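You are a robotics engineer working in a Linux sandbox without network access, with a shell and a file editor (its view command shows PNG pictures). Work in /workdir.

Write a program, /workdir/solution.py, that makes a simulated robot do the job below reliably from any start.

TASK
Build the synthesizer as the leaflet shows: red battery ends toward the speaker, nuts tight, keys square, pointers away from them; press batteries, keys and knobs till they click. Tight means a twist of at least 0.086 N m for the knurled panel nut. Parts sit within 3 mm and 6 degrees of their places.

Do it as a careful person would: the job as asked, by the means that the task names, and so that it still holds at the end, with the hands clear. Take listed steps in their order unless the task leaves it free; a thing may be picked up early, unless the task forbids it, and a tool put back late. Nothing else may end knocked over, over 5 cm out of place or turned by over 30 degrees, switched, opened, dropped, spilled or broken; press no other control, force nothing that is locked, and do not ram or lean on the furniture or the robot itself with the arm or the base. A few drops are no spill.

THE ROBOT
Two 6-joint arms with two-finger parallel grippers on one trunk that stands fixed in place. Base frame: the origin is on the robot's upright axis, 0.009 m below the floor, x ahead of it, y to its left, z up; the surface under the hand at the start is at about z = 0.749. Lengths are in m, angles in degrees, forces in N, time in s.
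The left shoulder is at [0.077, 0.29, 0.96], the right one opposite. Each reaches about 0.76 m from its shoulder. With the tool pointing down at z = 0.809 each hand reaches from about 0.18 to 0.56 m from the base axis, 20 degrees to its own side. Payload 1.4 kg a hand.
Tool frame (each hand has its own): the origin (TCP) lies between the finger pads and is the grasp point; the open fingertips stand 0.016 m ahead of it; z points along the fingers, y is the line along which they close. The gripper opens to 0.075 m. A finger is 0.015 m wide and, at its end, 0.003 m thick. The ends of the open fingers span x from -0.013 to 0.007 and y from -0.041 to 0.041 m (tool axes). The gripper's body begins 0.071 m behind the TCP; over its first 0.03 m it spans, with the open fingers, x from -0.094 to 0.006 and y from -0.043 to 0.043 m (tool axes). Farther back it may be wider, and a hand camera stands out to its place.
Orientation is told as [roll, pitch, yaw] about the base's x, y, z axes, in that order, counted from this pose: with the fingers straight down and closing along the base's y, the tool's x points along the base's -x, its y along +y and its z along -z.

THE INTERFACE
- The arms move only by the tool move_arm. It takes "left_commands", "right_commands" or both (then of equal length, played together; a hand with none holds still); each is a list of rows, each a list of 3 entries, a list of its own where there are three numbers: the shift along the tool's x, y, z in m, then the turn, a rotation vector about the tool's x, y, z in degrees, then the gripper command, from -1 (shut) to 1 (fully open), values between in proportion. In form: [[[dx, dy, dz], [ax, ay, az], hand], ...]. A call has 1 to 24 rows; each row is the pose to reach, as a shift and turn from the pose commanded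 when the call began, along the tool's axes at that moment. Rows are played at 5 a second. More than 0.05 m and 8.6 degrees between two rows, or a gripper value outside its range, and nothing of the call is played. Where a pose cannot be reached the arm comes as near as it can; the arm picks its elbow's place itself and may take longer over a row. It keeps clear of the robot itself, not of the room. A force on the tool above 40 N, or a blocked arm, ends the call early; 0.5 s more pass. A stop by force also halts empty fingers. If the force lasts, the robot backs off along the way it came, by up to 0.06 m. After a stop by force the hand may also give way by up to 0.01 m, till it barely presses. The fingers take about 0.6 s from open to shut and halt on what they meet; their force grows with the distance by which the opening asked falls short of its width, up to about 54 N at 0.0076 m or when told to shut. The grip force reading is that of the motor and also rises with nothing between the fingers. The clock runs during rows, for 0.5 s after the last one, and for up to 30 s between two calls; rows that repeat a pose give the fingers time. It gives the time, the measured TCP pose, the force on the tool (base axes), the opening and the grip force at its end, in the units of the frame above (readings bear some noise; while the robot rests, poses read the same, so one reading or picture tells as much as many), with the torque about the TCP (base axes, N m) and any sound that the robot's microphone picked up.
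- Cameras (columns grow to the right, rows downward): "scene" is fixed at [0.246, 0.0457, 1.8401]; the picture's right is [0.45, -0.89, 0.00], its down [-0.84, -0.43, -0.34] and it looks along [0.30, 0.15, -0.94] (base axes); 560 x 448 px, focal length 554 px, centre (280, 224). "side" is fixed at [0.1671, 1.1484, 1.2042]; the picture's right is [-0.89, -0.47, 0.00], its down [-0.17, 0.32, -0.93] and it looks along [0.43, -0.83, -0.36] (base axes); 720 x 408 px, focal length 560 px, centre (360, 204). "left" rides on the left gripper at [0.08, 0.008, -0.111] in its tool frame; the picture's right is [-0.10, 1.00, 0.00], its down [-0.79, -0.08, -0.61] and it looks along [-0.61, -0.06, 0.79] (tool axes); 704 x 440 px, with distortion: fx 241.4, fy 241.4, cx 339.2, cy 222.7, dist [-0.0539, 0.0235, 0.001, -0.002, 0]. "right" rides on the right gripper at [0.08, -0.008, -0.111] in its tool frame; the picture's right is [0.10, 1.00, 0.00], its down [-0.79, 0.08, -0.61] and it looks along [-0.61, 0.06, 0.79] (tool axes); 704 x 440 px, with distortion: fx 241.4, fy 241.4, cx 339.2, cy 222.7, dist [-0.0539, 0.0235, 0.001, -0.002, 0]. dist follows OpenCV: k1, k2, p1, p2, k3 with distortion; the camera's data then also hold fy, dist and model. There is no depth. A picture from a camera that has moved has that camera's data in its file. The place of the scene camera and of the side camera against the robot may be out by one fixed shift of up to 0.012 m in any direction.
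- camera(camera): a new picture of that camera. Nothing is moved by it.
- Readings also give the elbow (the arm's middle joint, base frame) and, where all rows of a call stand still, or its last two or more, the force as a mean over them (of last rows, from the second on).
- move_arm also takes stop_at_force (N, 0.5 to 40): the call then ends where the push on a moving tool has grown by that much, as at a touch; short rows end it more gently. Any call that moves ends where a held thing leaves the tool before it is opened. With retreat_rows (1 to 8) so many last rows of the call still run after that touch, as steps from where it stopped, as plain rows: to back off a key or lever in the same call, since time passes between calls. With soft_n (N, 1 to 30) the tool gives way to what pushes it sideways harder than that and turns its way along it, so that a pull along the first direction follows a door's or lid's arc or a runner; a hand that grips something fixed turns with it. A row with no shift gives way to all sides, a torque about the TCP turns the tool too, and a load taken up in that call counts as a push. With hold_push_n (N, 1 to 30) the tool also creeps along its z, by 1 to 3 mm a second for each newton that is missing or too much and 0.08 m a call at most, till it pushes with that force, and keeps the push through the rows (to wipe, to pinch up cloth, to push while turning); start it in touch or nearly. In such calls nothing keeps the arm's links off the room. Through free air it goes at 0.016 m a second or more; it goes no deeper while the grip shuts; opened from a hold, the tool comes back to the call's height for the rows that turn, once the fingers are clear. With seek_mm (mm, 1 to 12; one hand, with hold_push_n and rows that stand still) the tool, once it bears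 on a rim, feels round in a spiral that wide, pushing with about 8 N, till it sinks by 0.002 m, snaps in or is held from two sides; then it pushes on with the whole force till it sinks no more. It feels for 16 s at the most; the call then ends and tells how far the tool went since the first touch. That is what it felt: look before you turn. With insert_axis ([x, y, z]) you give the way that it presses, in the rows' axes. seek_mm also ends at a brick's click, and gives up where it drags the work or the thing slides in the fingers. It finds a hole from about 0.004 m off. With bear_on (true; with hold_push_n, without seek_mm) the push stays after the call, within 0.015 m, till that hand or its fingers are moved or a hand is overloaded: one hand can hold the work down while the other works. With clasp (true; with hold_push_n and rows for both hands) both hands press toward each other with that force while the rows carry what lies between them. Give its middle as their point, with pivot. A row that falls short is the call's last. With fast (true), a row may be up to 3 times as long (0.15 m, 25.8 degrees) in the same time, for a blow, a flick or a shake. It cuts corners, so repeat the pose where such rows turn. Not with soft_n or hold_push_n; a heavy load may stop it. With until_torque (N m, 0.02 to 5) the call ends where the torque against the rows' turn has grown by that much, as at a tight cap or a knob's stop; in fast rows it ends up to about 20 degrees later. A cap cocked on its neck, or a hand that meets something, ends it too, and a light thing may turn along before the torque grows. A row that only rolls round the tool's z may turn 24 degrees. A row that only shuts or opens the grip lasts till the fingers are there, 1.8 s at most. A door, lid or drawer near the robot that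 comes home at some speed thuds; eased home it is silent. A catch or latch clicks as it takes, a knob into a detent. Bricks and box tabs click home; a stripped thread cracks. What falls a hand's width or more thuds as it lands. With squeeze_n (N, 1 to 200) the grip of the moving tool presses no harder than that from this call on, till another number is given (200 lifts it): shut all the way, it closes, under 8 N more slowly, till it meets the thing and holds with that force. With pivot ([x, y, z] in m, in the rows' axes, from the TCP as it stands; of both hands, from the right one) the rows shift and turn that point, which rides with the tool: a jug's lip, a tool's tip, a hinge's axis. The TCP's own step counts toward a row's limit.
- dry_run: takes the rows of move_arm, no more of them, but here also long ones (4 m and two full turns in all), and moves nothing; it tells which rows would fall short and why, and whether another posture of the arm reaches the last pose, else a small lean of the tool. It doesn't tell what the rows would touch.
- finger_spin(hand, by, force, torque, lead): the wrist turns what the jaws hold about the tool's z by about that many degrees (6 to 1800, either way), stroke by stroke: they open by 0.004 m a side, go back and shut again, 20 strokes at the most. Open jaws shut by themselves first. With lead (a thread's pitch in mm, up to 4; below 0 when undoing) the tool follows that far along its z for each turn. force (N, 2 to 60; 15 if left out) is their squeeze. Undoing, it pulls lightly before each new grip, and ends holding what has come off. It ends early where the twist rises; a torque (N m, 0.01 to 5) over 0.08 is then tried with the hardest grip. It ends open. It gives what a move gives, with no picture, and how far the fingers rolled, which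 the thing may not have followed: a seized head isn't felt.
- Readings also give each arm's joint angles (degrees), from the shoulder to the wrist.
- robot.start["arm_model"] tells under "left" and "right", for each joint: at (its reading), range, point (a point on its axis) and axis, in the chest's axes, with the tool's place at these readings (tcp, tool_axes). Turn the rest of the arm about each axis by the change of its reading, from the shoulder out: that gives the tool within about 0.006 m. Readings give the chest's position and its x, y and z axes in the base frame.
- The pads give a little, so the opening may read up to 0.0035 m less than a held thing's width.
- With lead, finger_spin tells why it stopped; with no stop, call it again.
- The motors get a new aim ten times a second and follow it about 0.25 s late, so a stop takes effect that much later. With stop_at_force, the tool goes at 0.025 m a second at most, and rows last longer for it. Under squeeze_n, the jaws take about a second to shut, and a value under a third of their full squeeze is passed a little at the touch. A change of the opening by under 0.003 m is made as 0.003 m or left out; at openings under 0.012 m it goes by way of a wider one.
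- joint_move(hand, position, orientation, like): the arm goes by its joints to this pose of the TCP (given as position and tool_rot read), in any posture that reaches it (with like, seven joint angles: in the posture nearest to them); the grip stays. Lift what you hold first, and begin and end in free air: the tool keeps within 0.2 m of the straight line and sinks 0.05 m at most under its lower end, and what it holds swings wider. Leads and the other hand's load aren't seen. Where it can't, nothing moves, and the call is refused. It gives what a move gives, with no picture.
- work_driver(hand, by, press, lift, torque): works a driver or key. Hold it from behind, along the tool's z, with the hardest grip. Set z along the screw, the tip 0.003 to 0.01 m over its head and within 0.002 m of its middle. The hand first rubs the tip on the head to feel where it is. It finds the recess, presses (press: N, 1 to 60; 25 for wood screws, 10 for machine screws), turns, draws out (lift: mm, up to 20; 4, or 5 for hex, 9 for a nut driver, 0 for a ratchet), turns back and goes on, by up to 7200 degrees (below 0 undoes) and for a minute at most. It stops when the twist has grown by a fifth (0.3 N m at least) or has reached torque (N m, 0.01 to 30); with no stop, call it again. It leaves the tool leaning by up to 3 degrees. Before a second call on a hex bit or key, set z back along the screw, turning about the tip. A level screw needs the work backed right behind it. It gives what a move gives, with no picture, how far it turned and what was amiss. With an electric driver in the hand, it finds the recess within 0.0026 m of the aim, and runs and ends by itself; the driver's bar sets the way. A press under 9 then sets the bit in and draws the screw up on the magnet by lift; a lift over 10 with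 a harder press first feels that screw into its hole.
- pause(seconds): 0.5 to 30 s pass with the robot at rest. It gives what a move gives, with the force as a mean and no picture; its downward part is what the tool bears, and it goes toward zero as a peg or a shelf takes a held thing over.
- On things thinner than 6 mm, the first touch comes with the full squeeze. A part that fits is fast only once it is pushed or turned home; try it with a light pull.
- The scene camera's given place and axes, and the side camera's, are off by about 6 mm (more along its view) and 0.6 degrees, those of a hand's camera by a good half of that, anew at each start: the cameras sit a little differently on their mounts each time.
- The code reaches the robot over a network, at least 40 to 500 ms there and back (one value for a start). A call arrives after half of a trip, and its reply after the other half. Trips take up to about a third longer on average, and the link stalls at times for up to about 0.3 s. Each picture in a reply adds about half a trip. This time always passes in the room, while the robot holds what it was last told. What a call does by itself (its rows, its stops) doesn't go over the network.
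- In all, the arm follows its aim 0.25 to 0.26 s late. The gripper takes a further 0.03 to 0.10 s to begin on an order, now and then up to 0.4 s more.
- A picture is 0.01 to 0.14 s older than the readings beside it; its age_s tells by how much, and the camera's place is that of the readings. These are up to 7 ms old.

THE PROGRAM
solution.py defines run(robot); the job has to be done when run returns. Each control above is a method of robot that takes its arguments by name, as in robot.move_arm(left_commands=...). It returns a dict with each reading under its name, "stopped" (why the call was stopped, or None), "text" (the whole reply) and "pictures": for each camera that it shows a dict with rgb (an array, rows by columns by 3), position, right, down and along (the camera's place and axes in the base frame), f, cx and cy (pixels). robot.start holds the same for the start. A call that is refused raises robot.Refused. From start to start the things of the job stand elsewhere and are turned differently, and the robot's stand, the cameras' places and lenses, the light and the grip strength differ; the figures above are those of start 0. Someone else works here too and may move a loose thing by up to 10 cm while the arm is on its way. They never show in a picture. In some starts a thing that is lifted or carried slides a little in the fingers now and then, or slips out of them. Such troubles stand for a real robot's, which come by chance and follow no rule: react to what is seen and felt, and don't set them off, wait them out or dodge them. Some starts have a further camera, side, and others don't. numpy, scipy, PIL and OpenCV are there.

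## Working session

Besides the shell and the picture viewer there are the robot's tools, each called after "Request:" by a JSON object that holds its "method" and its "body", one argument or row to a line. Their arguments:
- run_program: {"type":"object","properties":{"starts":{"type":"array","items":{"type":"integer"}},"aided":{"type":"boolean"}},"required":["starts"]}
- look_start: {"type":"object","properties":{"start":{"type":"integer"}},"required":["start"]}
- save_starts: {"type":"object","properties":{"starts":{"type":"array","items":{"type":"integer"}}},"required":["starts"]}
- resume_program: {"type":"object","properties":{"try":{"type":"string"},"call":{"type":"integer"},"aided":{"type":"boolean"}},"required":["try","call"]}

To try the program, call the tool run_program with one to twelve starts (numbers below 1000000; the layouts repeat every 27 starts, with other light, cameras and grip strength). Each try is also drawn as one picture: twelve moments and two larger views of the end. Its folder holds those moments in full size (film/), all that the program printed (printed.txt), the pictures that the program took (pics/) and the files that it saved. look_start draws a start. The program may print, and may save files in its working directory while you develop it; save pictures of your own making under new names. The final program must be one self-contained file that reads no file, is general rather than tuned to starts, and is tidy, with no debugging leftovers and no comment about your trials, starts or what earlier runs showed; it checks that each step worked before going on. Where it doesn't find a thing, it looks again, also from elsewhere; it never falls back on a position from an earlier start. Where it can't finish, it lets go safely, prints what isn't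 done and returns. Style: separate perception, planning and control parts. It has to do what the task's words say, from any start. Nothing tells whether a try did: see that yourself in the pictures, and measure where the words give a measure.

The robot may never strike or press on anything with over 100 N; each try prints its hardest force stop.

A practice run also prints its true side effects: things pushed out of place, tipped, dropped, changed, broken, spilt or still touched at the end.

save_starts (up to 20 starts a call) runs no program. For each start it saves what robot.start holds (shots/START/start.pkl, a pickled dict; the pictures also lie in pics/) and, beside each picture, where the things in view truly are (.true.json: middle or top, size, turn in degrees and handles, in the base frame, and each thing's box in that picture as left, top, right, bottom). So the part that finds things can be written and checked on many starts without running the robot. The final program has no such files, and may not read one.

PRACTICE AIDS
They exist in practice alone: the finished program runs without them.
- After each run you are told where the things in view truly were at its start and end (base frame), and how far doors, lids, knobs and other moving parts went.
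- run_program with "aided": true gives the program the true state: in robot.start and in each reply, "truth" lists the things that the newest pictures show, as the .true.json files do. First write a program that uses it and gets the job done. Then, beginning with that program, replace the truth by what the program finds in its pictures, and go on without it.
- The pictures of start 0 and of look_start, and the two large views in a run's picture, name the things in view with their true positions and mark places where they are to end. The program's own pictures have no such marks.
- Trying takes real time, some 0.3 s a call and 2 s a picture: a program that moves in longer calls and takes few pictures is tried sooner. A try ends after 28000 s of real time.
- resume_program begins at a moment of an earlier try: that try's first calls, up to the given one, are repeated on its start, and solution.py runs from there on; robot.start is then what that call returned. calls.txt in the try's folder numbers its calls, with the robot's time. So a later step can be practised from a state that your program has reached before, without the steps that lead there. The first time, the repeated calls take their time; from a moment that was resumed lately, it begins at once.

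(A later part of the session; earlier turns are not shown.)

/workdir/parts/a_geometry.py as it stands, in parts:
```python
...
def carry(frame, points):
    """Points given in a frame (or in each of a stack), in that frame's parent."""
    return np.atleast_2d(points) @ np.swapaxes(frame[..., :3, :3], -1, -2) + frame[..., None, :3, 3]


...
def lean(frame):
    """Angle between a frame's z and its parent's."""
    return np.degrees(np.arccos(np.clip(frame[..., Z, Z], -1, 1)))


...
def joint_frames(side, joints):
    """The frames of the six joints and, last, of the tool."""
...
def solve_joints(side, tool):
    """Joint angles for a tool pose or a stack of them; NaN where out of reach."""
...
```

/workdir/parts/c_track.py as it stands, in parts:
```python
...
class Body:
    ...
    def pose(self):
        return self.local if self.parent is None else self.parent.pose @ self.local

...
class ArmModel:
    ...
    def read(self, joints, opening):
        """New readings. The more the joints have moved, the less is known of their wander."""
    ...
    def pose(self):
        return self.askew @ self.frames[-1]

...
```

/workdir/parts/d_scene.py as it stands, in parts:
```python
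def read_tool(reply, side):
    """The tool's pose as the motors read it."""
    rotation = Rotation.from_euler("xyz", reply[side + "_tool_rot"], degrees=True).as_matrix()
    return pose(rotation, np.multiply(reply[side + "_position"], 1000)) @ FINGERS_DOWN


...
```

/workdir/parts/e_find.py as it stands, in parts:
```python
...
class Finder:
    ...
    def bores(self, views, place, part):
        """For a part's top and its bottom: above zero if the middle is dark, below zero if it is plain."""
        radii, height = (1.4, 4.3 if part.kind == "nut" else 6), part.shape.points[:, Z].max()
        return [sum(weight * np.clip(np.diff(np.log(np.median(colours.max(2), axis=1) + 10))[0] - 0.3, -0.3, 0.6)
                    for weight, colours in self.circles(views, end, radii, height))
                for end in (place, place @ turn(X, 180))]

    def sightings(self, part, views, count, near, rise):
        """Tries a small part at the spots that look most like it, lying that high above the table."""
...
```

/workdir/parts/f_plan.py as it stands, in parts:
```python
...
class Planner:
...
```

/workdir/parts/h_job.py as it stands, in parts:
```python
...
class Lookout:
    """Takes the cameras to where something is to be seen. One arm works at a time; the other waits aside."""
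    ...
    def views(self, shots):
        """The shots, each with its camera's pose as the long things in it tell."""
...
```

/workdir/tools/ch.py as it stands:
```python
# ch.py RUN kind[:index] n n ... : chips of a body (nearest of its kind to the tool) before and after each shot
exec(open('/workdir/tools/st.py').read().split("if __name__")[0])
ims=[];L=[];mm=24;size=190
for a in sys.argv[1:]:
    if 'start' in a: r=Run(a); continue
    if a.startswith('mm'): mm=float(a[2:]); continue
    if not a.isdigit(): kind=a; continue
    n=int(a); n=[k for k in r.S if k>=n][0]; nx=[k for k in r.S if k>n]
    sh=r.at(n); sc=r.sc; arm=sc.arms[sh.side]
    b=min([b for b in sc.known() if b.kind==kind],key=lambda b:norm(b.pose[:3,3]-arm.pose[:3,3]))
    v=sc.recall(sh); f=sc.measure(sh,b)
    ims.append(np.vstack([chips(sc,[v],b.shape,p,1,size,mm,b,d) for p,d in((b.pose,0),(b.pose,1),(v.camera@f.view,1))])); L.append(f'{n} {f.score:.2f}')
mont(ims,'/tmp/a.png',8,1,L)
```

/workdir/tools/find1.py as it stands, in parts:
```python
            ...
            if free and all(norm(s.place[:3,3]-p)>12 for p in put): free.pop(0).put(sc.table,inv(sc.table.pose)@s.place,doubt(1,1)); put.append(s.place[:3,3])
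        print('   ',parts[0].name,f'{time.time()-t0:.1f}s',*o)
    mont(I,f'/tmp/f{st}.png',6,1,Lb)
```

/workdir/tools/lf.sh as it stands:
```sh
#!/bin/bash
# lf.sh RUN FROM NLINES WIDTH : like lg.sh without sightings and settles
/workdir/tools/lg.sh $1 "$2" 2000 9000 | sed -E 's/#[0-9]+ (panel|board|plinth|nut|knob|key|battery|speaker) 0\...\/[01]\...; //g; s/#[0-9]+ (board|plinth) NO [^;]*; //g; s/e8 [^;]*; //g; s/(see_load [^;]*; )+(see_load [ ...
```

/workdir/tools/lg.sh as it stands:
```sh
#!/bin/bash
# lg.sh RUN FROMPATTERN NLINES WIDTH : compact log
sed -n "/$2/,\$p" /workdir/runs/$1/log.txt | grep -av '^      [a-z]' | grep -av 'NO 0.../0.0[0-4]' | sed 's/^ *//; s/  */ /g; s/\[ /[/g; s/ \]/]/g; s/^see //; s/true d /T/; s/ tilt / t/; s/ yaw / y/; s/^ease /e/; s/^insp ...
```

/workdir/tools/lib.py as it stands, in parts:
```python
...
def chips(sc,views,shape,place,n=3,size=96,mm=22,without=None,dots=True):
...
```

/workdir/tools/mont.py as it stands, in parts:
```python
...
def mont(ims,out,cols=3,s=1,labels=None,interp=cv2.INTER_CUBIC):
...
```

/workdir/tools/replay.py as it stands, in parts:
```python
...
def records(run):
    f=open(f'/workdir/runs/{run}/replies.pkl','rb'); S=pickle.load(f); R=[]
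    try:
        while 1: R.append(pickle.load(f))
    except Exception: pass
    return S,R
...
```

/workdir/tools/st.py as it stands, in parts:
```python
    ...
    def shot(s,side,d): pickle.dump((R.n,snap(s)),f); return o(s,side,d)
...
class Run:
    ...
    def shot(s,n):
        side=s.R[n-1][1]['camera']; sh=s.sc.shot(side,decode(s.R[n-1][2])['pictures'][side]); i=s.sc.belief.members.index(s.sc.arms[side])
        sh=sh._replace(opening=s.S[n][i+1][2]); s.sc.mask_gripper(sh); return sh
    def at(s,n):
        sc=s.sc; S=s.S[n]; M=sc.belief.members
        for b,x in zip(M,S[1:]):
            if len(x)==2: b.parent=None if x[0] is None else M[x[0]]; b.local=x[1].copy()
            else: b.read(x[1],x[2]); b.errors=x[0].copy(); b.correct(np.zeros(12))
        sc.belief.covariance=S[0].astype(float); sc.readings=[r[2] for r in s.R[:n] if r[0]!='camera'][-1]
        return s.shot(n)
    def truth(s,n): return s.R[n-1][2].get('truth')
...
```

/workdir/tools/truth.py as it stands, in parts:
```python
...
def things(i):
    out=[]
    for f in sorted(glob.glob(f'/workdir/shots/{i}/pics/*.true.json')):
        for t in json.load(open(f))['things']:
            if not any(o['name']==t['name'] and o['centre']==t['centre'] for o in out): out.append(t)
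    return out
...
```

View /tmp/a.png

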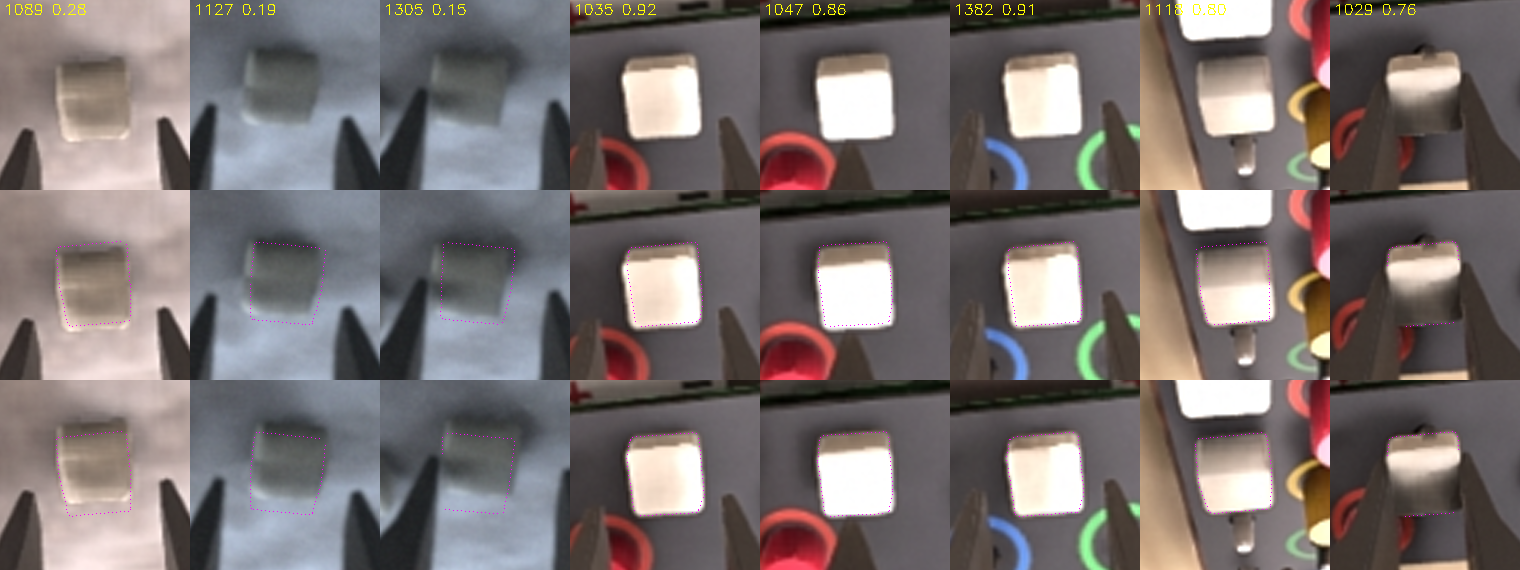

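```bash
cd /workdir && tools/lg.sh 017_start13 'fit key.*#1438' 2 1500; python - <<'E'
exec(open('/workdir/tools/st.py').read().split("if __name__")[0])
for run in ('017_start13','017_start5'):
    S,R=records(run); last=-9
    for i,(name,kw,r) in enumerate(R):
        if isinstance(r,str) or name=='camera': continue
        t=r['text']
        if ("robot's body" in t or 'leant' in t):
            side='left' if 'left_commands' in kw else 'right'; T=read_tool(r,side); q=solve_joints(side,T); F=joint_frames(side,q)
            if i-last>4: print(run[-2:],i+1,side[0],'L' if 'leant' in t else 'B',q.round(),'tcp',T[:3,3].round(),'w4',F[3,:3,3].round(),'w5',F[4,:3,3].round(),'cam',carry(T,[90,0,-120])[0].round())
            last=i
E
python tools/st.py 017_start13 $(grep -a "see #14[456]. key" runs/017_start13/log.txt | sed 's/.*#\([0-9]*\).*/\1/' | sed -n '2p;4p')
```

```text
> fit key Move(2.4 right w18 t20 x-3 final to [283. 153. 808.] 89) #1438 t3093; #1440 panel 0.61/0.44; #1440 board 0.62/0.12; #1440 plinth 0.52/0.15; e8 [-2.1 -1.4 -3.]; e8 [-1.3 -3.1 -3.2]; e8 [-1. -2. -2.]; #1444 key 0.64/0.38; see_load [-3.5 0. -2.4 0. 2.9 0.1]; #1444 panel 0.62/0.37; #1444 board 0.58/0.11; #1444 plinth 0.46/0.13; e8 [-0.4 -1.2 -2.3]; e8 [-0.6 -1.1 -3.1]; #1448 key 0.71/0.39; see_load [-3.8 0. -2.3 0. 3.8 -0.1]; #1448 panel 0.63/0.37; #1448 board 0.56/0.12; #1448 plinth 0.50/0.13; e2 [4. 6.6 14.2]; e8 [-0.5 -1.6 -1.4]; e8 [-1.4 -0.2 -2.9]; #1454 key 0.70/0.38; see_load [-3.8 0. -2.3 -0. 4.1 -0.2]; #1454 panel 0.60/0.33; #1454 board 0.56/0.12; #1454 plinth 0.47/0.13; e2 [3.5 5.3 14.3]; e8 [-0.8 0.1 2.4]; #1460 key 0.47/0.40; see_load [-11.7 0.3 -7.1 1. 16.5 -1.]; #1460 panel 0.63/0.35; #1460 board 0.57/0.13; #1460 plinth 0.44/0.13; e8 [1.4 6.1 4.9]; e8 [2.1 5.6 5.5]; e8 [0.9 5.6 4.3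]; #1464 key 0.68/0.40; see_load [-19.4 0.2 -13.7 0.8 9.4 -2.]; #1464 panel 0.56/0.38; #1464 board 0.60/0.17; #1464 plinth NO 0.33/0.14; e8 [3.4 9.2 14.4]; e8 [3.9 9. 14.]; e8 [4.5 8.8 13.5]; #1468 key 0.82/0.43; see_load [-24.1 0. -9.3 2.4 17.7 1.5]; #1468 panel 0.64/0.32; #1468 board 0.57/0.13; #1468 plinth NO 0.36/0.13; e2 [4.2 15.9 20.8]; e8 [2. 14.4 5.1]; e8 [0.8 10. 4.5]; e8 [-0.2 8.9 4.5]; #1475 key 0.75/0.45; see_load [-27.4 0.6 -7.4 4.9 31.4 3.1]; #1475 panel NO 0.38/0.43; #1475 board NO 0.36/0.21; #1475 plinth 0.48/0.15; e8 [-1.1 4.1 7.]; e8 [-0.8 4. 6.8]; e8 [-0.6 4.1 
13 755 r B [ 72.  50.  95.  42.  38. -75.] tcp [303.  19. 786.] w4 [184.  92. 962.] w5 [181.  83. 888.] cam [296.  16. 935.]
13 777 l B [-73.  52.  93.  45. -38.  72.] tcp [300. -15. 779.] w4 [185. -99. 954.] w5 [181. -86. 881.] cam [294. -15. 929.]
13 908 l B [-75.  64.  68.  60. -37.  66.] tcp [299. -73. 780.] w4 [ 186. -162.  955.] w5 [ 182. -147.  883.] cam [291. -70. 930.]
13 944 r B [ 69.  40. 118.  23.  37. -85.] tcp [307. -39. 780.] w4 [182.  14. 959.] w5 [182.  14. 885.] cam [303. -45. 930.]
13 961 r L [ 60.  71.  59.  81.  22. -31.] tcp [311. -40. 765.] w4 [311. 128. 934.] w5 [292.  95. 871.] cam [309. -38. 915.]
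13 1341 r B [  73.   61.   52.   58.   10. -107.] tcp [289. 203. 817.] w4 [ 209.  178. 1043.] w5 [212. 189. 970.] cam [353. 188. 952.]
t5 297 r B [69. 41. 76. 61. -0. -3.] tcp [208.  77. 857.] w4 [ 220.  110. 1099.] w5 [ 221.  112. 1025.] cam [179. -13. 974.]
t5 305 l B [-63.  31. 114.  34.   2.  10.] tcp [201.  27. 776.] w4 [ 216.   -9. 1017.] w5 [217. -10. 943.] cam [176. 116. 894.]
t5 804 r B [ 73.  56.  58.  62.   9. -92.] tcp [276. 162. 829.] w4 [ 204.  166. 1060.] w5 [205. 171. 986.] cam [340. 137. 962.]
t5 1320 r B [65. 51. 67. 40. 14. 39.] tcp [296. 174. 827.] w4 [ 260.  125. 1064.] w5 [271. 150. 996.] cam [177. 115. 896.]
t5 1456 r B [68. 41. 88. 16. 22. 36.] tcp [295. 177. 841.] w4 [ 218.   91. 1055.] w5 [234. 131. 995.] cam [166. 108. 873.]
```

View /tmp/a.png

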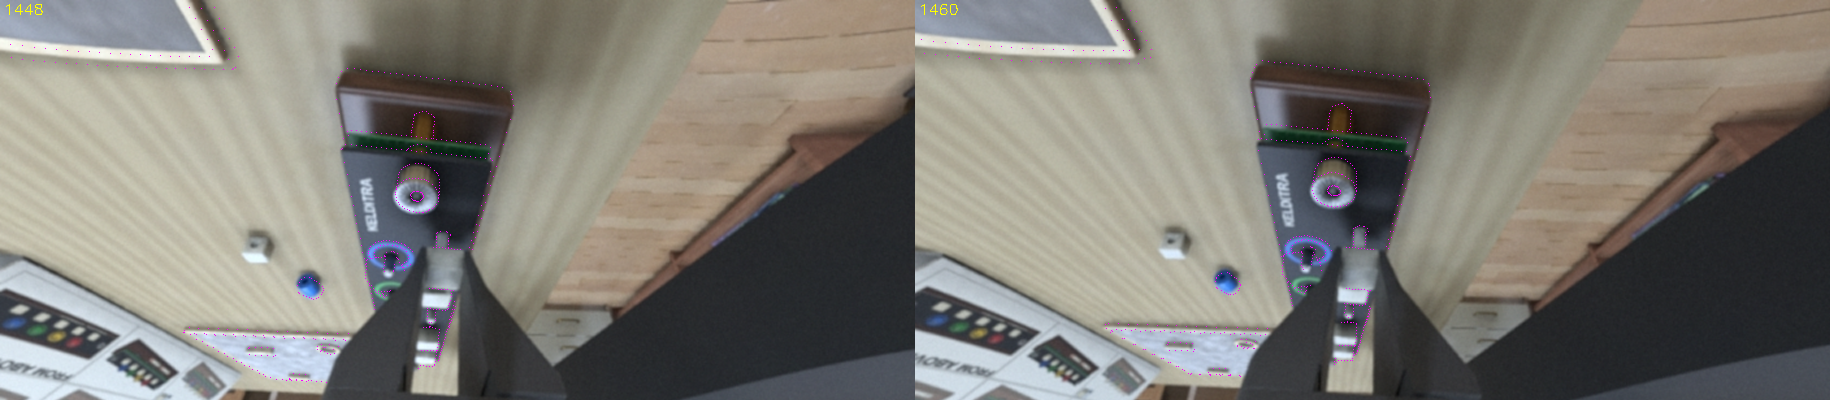

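```bash
cd /workdir && python tools/ch.py 017_start13 mm18 knob 589 597 668 714 849 key 1448 1376 nut 338; tools/lf.sh 017_start5 'install nut' 400 700 | grep -a "^> \(fit\|tighten\|push\)\|^!!" | head -30 | cut -c1-480
```

```text
> fit nut Move(0.3 left w18 t0 x0 final to [291. 315. 809.] 75) #311; L [0. -0.2 -0.5 -0.6 1.3 0.1]; e2 [1.6 0.5 5.4]; fit False ; sits True [-0. 1.8 0.6 2.4 0.4 164.8] [T[-5.9 3.9 -0.7] y-172.1 t0]; True; 
> tighten nut #321; grips; # 399 TORQUE; wrench False lag 1.9 T [0.05, 0.35, 0.15]; grip 15.9 ; # 418 TORQUE; wrench True lag 2.2 T [0.13, 0.27, 0.12]; sits True [0.6 -0.6 1. 2.6 0.2 164.5] [T[-10.3 3.7 4.9] y-156.4 t0]; True; 
> fit nut Move(0.3 right w18 t0 x0 final to [290. 81. 809.] -45) #449; L [0.7 -0.3 0.2 -0.6 -1.4 -0.1]; e2 [-0.2 0.7 7.3]; fit False ; sits True [0.2 0.5 4.7 0.8 0.7 45.6] [T[-4. -2.7 3.5] y83.6 t0]; False; 
> tighten nut #459; grip 15.9 ; #470 panel NO 0.35/0.20; #470 panel NO 0.18/0.37; 
!! tighten Displaced the plinth isn't where it was #470; 
> tighten nut #484; #486 panel NO 0.33/0.33; #486 panel NO 0.36/0.33; 
!! tighten Displaced the plinth isn't where it was #486; 
> tighten nut #500; #502 panel NO 0.36/0.33; #502 panel NO 0.37/0.33; 
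!! tighten Displaced the plinth isn't where it was #502; 
> fit nut Move(0.2 left w18 t0 x0 final to [289. 85. 809.] -75) #524; #526 panel NO 0.07/0.74; #526 panel NO 0.16/0.74; 
!! fit Displaced the plinth isn't where it was #526; 
> fit nut Move(0.2 left w18 t0 x0 final to [296. 72. 809.] 24) #551; #553 panel NO 0.09/0.76; #553 panel NO 0.16/0.73; 
!! fit Displaced the plinth isn't where it was #553; 
> tighten nut #570; grips; # 636 TORQUE; grip 15.1 ; # 642 TORQUE; wrench False lag 2.0 T [0.19, 0.22, 0.13]; grip 15.7 ; # 659 TORQUE; wrench True lag 2.3 T [0.24, 0.14, 0.15]; sits True [0.5 0.8 -0.8 -0.3 -1.8 64.2] [T[-5.9 2.6 3.7] y116.9 t0]; True; 
!! pick Setback the red knob isn't where it was #684; 
> fit red knob Move(1.7 left w18 t20 x-3 final to [255. 231. 811.] -71) #702; #706 knob NO 0.33/0.63; L [0.9 -0. 0.8 0. 0.1 -0.]; e2 [0.3 -1. 11.6]; #711 knob NO 0.33/0.63; L [0.9 -0. 0.8 0. 0.1 -0.]; e2 [1.2 0.8 11.5]; #717 knob NO 0.39/0.62; L [0.9 -0. 0.8 0. 0.1 -0.]; e2 [0.5 -0.8 11.5]; #721 knob NO 0.36/0.62; L [0.9 -0. 0.8 0. 0.1 -0.]; e2 [0.6 -0.4 11.6]; #725 knob NO 0.35/0.63; L [0.9 -0. 0.8 0. 0.1 -0.]; e2 [0.1 -0.2 11.1]; L [1.2 -0. 1.1 -0.8 -1. -1.6]; e2 [-0.2 -0.7
> fit yellow knob Move(0.7 left w18 t10 x0 final to [268. 194. 811.] -71) #754; L [-1.1 0. 0.2 0.3 -2.4 0.7]; e2 [0.9 -1.1 10.8]; L [-1.4 0.1 0.6 0.7 -2.5 1.]; e2 [1.3 -1.5 10.7]; L [-1.6 0.1 0.8 1.4 -2.6 1.2]; e2 [0.7 -0.1 2.]; # 778 ['heard: snap']; press snapped True; fit True ; sits True [0.8 2. -1.7 5.8 -1.6 2.6] [T[-6.2 3.7 2.6] y1.2 t0]; True; 
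> fit green knob Move(1.1 right w18 t10 x-1 final to [279. 157. 811.] -71) #796; L [0.2 0. 0.5 -0.1 -0.3 -0.9]; e2 [-0.3 -0.6 3.6]; # 804 OOR; # 805 OOR; # 806 OOR; press snapped False; # 808 ['heard: thud']; fit False ; #810 knob NO 0.32/1.00; 
!! pick Setback the green knob isn't where it was #820; 
!! pick Setback the fingers don't get down #858; 
!! pick Setback the fingers don't get down #875; 
!! pick Setback the fingers don't get down #890; 
!! pick Setback stopped in row 4 (left hand): the force on the tool passed its limit at 40 N (the readings are from after the stop); the commanded pose is now the measured one #904; 
!! pick Setback the fingers don't get down #922; 
!! install Lost the green knob can't be brought home #924; 
!! SKIPPED green knob; 
> fit blue knob Move(0.2 left w18 t0 x0 final to [294. 120. 811.] -71) #938; L [-1.4 -0.8 0.2 -2.2 -0.3 -1.]; e2 [1.4 0.2 12.]; L [-1.8 -0.8 0.6 -2.7 -0. -1.6]; e2 [1. -0.3 11.8]; L [-2. -0.8 0.8 -2.8 0.3 -2.]; e2 [-1.1 0. 2.9]; # 963 ['heard: snap']; press snapped True; fit True ; sits True [1.1 -0.1 -1.3 0.8 -0.9 -0.2] ; True; 
> fit key Move(1.9 left w18 t10 x2 final to [226. 244. 811.] -71) #984; #987 panel NO 0.33/0.26; L [0.7 -0.1 0.7 -1.1 0.7 -1.9]; #993 panel NO 0.32/0.27; L [0.8 -0.2 0.6 -1.6 0.5 -2.4]; e2 [1.9 0. 5.3]; # 998 ['heard: snap']; press snapped True; fit True ; #1002 panel NO 0.20/0.28; sits True [-0.3 0.4 3.6 4.3 -1.2 -0.3] [T[-6.6 4. 7.9] y-88.8 t0]; False; 
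> push_home key #1002; e2 [0. -0.1 -0.2]; press snapped False; push_home False ; sits False [-0.6 0.5 2.3 8.8 -2.2 2.6] [T[-6. 4.3 6.5] y-85.9 t0]; 
> fit key Move(0.8 left w18 t10 x2 final to [224. 244. 811.] -71) #1021; # 1022 ['heard: pop']; #1023 panel NO 0.15/0.30; #1023 panel NO 0.34/0.40; 
```

View /tmp/a.png

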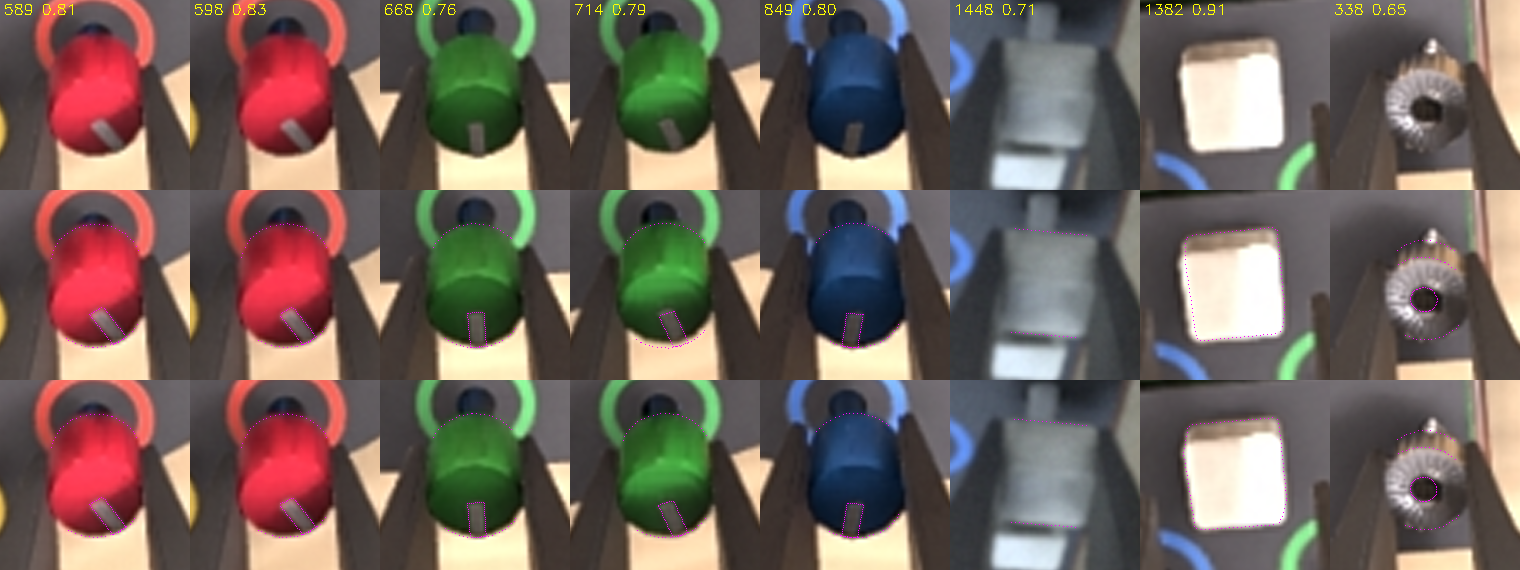

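```bash
cd /workdir && cat > tools/ins.py <<'E'
# ins.py RUN name n ... : repeats the inspection whose last shot is n
exec(open('/workdir/tools/st.py').read().split("if __name__")[0])
rows=[];L=[]
for a in sys.argv[1:]:
    if 'start' in a: r=Run(a); continue
    if not a.isdigit(): name=a.replace('_',' '); continue
    n=int(a); ns=[k for k in r.S if k<=n][-3:]; r.at([k for k in r.S if k>n][0]); sc=r.sc; S=[r.shot(k) for k in ns]
    aim=carry(S[1].picture.reported,[0,-70,190])[0]
    part=min([b for b in sc.parts if b.name==name],key=lambda b:norm(b.pose[:3,3]-aim))
    Lk=Lookout(None,sc,Planner(sc)); V=Lk.views(S); t0=time.time()
    F=sorted(Lk.finder.sightings(part,V,1,part.pose[:3,3],0 if part.pose[2,3]-sc.table.pose[2,3]<40 else 51),key=lambda s:-s.score)[:2]
    print(a,[f'{s.score:.2f}@{s.place[:3,3].round()} t{lean(s.place):.0f} b{np.round(Lk.finder.bores(V,s.place,part),2)}' for s in F],f'{time.time()-t0:.1f}s')
    rows.append(np.vstack([chips(sc,V,part.shape,F[0].place,size=130,mm=17,without=part,dots=d) for d in (0,1)])); L.append(a)
mont(rows,'/tmp/a.png',4,1,L)
E
python tools/ins.py 017_start13 green_knob 682 728 748 blue_knob 863 key 1161 1180 1201 1254;  tools/lg.sh 017_start5 'tighten nut #459' 14 420
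```

```text
682 ['0.57@[301. 207. 809.] t89 b[-0.06  0.  ]'] 0.2s
728 ['0.61@[295. 214. 809.] t90 b[-0.05  0.  ]', '0.18@[309. 210. 808.] t0 b[-0.07  0.  ]'] 0.4s
748 ['0.61@[305.   0. 753.] t179 b[0.   1.64]'] 0.2s
863 ['0.57@[292. 171. 808.] t90 b[0 0]', '0.25@[306. 176. 808.] t0 b[-0.48  0.  ]'] 0.5s
1161 ['0.52@[437. 241. 753.] t90 b[-0.28  0.  ]', '0.25@[400. 293. 744.] t61 b[-0.18  0.  ]'] 1.2s
1180 ['0.41@[426. 231. 753.] t90 b[-0.05  0.  ]', '0.17@[402. 298. 749.] t20 b[-0.88  0.  ]'] 1.2s
1201 ['0.52@[427. 240. 751.] t0 b[0.38 0.  ]', '0.29@[401. 293. 748.] t39 b[-0.63  0.  ]'] 1.2s
1254 ['0.52@[426. 239. 752.] t180 b[0.   0.86]', '0.19@[402. 298. 751.] t0 b[-0.84  0.  ]'] 1.2s
```

View /tmp/a.png

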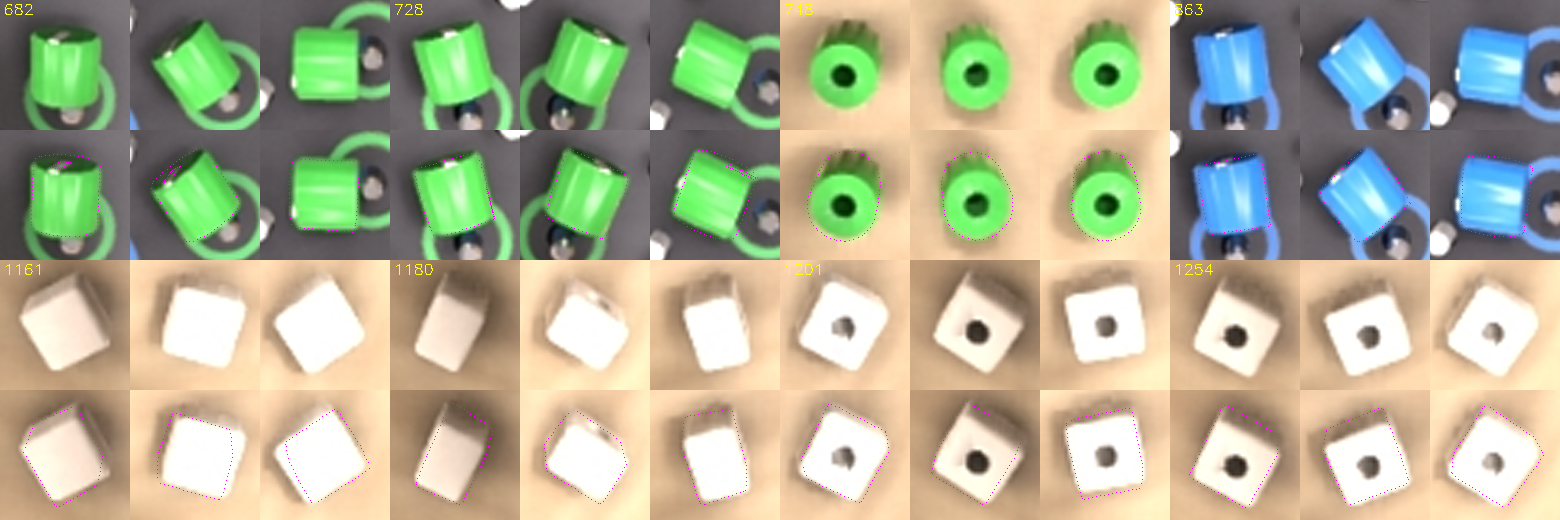

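```bash
cd /workdir && cat tools/tune.py; tools/lg.sh 017_start5 'tighten nut  *#459' 12 420; python - <<'E'
import sys; sys.path.append('/workdir/tools'); import truth,collections
d=collections.defaultdict(collections.Counter)
for i in range(27):
    for t in truth.things(i):
        if t.get('tilt',0)==0: d[t['name']][tuple(round(1000*v,1) for v in t['size'])]+=1
for k,v in d.items(): print(k,v.most_common(2))
E
```

```text
from scipy.spatial import cKDTree
def tune(items,par,sd,rounds=6):
    """items: [picture, view, key]; build(par,key)->Shape ; free view per item"""
    names=[k for k in par if sd.get(k,1.5)>0]; p0=dict(par)
    for it in range(rounds):
        span=(3,2.5,2,2,1.5,1.5,1.5,1.5)[it]; sh={k:build(par,k) for k in {i[2] for i in items}}
        dv={k:np.array([(points_of({**par,n:par[n]+.01},k)-sh[k].points)/.01 for n in names]) for k in sh}
        H=np.diag([1/sd.get(n,1.5)**2 for n in names]); g=H@[p0[n]-par[n] for n in names]; back=[]; sc=[]
        for I in items:
            pic,view,k=I; S=sh[k]; o=Outline(pic,S,view,[],1.5)
            if not o.usable: continue
            a,d=S.edges[:,0],S.edges[:,1]-S.edges[:,0]; t=(((o.points[:,None]-a)*d).sum(2)/(d*d).sum(1)).clip(0,1); e=norm(a+t[...,None]*d-o.points[:,None],axis=2).argmin(1); t=t[np.arange(len(e)),e][:,None]
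            iv=cKDTree(S.points).query(S.edges[e])[1]; D=dv[k][:,iv[:,0]]*(1-t)+dv[k][:,iv[:,1]]*t
            f,nr,st=o.match(view,span); M=o.motion(view,nr); miss=((f-pic.project(carry(view,o.points)))*nr).sum(1); J=(D*M[:,:3]).sum(2).T
            w=2*st/(1+(miss/(.4*span))**2)**2; A=inv(M.T*w@M+inv(doubt(3,2))); B=M.T*w@J; c=M.T*w@miss
            H+=J.T*w@J-B.T@A@B; g+=J.T*w@miss-B.T@A@c; back.append((I,A,B,c)); sc.append((st*np.exp(-.8*miss**2)).mean())
        dp=np.linalg.solve(H,g)
        for I,A,B,c in back: I[1]=moved(I[1],A@(c-B@dp))
        for n,x in zip(names,dp): par[n]+=x
        if it in(0,rounds-1): print('score',np.mean(sc).round(3),len(sc))
    print(' '.join(f'{n}={par[n]:.1f}'+('?' if s>.35 else '') for n,s in zip(names,np.sqrt(np.diag(inv(H)))) if '#' not in n))
class _Pts:
    def __init__(s,points,colour=None,**k): s.points=np.array(points,float); s.colour=colour
def build(p,k): return Shape(solids(p,k))
def points_of(p,k):
    global Solid
    old=Solid; Solid=_Pts
    try: return np.vstack([s.points for s in solids(p,k)])
    finally: Solid=old
def show(I,par,s=3):
    pic,view,k=I; im=cv2.resize(pic.rgb,None,fx=s,fy=s,interpolation=cv2.INTER_CUBIC); o=Outline(pic,build(par,k),view,[],2/s); u=((o.in_picture(view)[0]+.5)*s).astype(int); im[u[:,1],u[:,0]]=(0,255,255); return im

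> tighten nut #459 t1139; #462 panel 0.43/0.45; #462 board NO 0.39/0.26; #462 plinth NO 0.40/0.22; e8 [-0.9 0.7 1.8]; grip 15.9 ; #470 panel NO 0.35/0.20; #470 board NO 0.30/0.15; #470 plinth NO 0.37/0.24; #470 panel NO 0.18/0.37; #470 board NO 0.30/0.15; #470 plinth NO 0.37/0.24; 
!! tighten Displaced the plinth isn't where it was #470; 
> bring_plinth 60 #472 t1180; 
> inspect plinth #472 t1180; in table [288.6 203.3 0.] [-89.9 0. 0.][T[-7.4 5.3 3.7] y0.1 t0]; 
> inspect nut #478 t1193; sight nut 0 0.18@323,41,t0 0.17@307,256,t90; in table [290.3 83.9 63.1] [-91. 1.5 -0.1][T[-4.7 3.9 2.] y-138.0 t0]; sits True [1.6 1.2 1.9 -0.1 1.5 -1.] [T[-4.7 3.9 2.] y-138.0 t0]; sits True [1.6 1.2 1.9 -0.1 1.5 -1.] [T[-4.7 3.9 2.] y-138.0 t0]; 
> tighten nut #484 t1206; #486 panel NO 0.33/0.33; #486 board NO 0.34/0.23; #486 plinth NO 0.35/0.24; #486 panel NO 0.36/0.33; #486 board NO 0.34/0.23; #486 plinth NO 0.36/0.24; 
!! tighten Displaced the plinth isn't where it was #486; 
> bring_plinth 60 #488 t1216; 
> inspect plinth #488 t1216; in table [289. 203.2 0.] [-90. 0. 0.][T[-7. 5.2 3.8] y0.0 t0]; 
> inspect nut #494 t1229; sight nut 0 0.17@323,40,t0 0.12@306,255,t90; in table [290.5 83.5 62.5] [-92.8 1.1 0.3][T[-4.5 3.5 1.4] y-139.8 t0]; sits True [2. 1.4 1.3 0.3 1.1 -2.9] [T[-4.5 3.5 1.4] y-139.8 t0]; sits True [2. 1.4 1.3 0.3 1.1 -2.9] [T[-4.5 3.5 1.4] y-139.8 t0]; 
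> tighten nut #500 t1241; #502 panel NO 0.36/0.33; #502 board NO 0.33/0.22; #502 plinth NO 0.38/0.24; #502 panel NO 0.37/0.33; #502 board NO 0.35/0.24; #502 plinth NO 0.38/0.24; 
synthesizer plinth [((260.0, 80.0, 66.0), 27)]
speaker [((40.0, 40.0, 20.0), 23)]
front panel [((252.0, 58.0, 3.0), 27)]
knurled panel nut [((17.0, 17.0, 13.0), 52)]
key cap [((18.0, 18.0, 13.0), 128)]
red knob [((18.0, 18.0, 16.0), 22)]
yellow knob [((18.0, 18.0, 16.0), 25)]
green knob [((18.0, 18.0, 16.0), 25)]
circuit board [((252.0, 58.0, 24.0), 15)]
```

```bash
cd /workdir && tools/lg.sh 017_start5 'Displaced.*#502' 12 330; python tools/st.py 017_start5 462 486 526 706
```

```text
!! tighten Displaced the plinth isn't where it was #502; 
> bring_plinth 60 #504 t1251; 
> inspect plinth #504 t1251; in table [288.9 203.3 0.] [-90. 0. 0.][T[-7.1 5.3 3.9] y0.0 t0]; 
> inspect nut #510 t1264; sight nut 0 0.13@310,-106,t90 0.09@320,40,t0; in table [290.5 82.6 62.] [-93.7 3.9 1.3][T[-4.5 2.6 1.] y-140.7 t0]; 
> pick nut Move(0.2 left w18 t0 x0 final to [289. 85. 809.] -75) #516 t1276; #518 nut 0.67/0.71; #521 nut 0.66/0.72; grip 14.9 ; 
> fit nut Move(0.2 left w18 t0 x0 final to [289. 85. 809.] -75) #524 t1298; #526 panel NO 0.07/0.74; #526 board NO 0.07/0.27; #526 plinth NO 0.09/0.33; #526 panel NO 0.16/0.74; #526 board NO 0.17/0.29; #526 plinth NO 0.32/0.42; 
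!! fit Displaced the plinth isn't where it was #526; 
> lay nut Move(0.0 left w18 t0 x0 relay to [290. 84. 811.] -94) #526 t1300; #528 nut 0.69/0.46; see_load [1.5 -0.2 0.5 0. -4.8 0.1]; e5 [6.6 -11.1 2.2]; 
> bring_plinth 60 #531 t1312; 
> inspect plinth #531 t1312; in table [277.6 188.3 0.] [-80.9 0. 0.][T[-6.4 4.3 3.9] y0.1 t0]; 
> inspect nut #537 t1323; sight nut 0 0.20@348,365,t0 0.10@325,36,t90; sight nut 51 0.77@297,68,t0 0.53@298,70,t0; in table [297.1 68.5 61.5] [7.2 -0. 0.1][T[-4.9 1.5 0.5] y-40.8 t0]; sits False [3.6 1. 0.3 0.1 0.1 88.6] [T[-4.9 1.5 0.5] y-40.8 t0]; 
```

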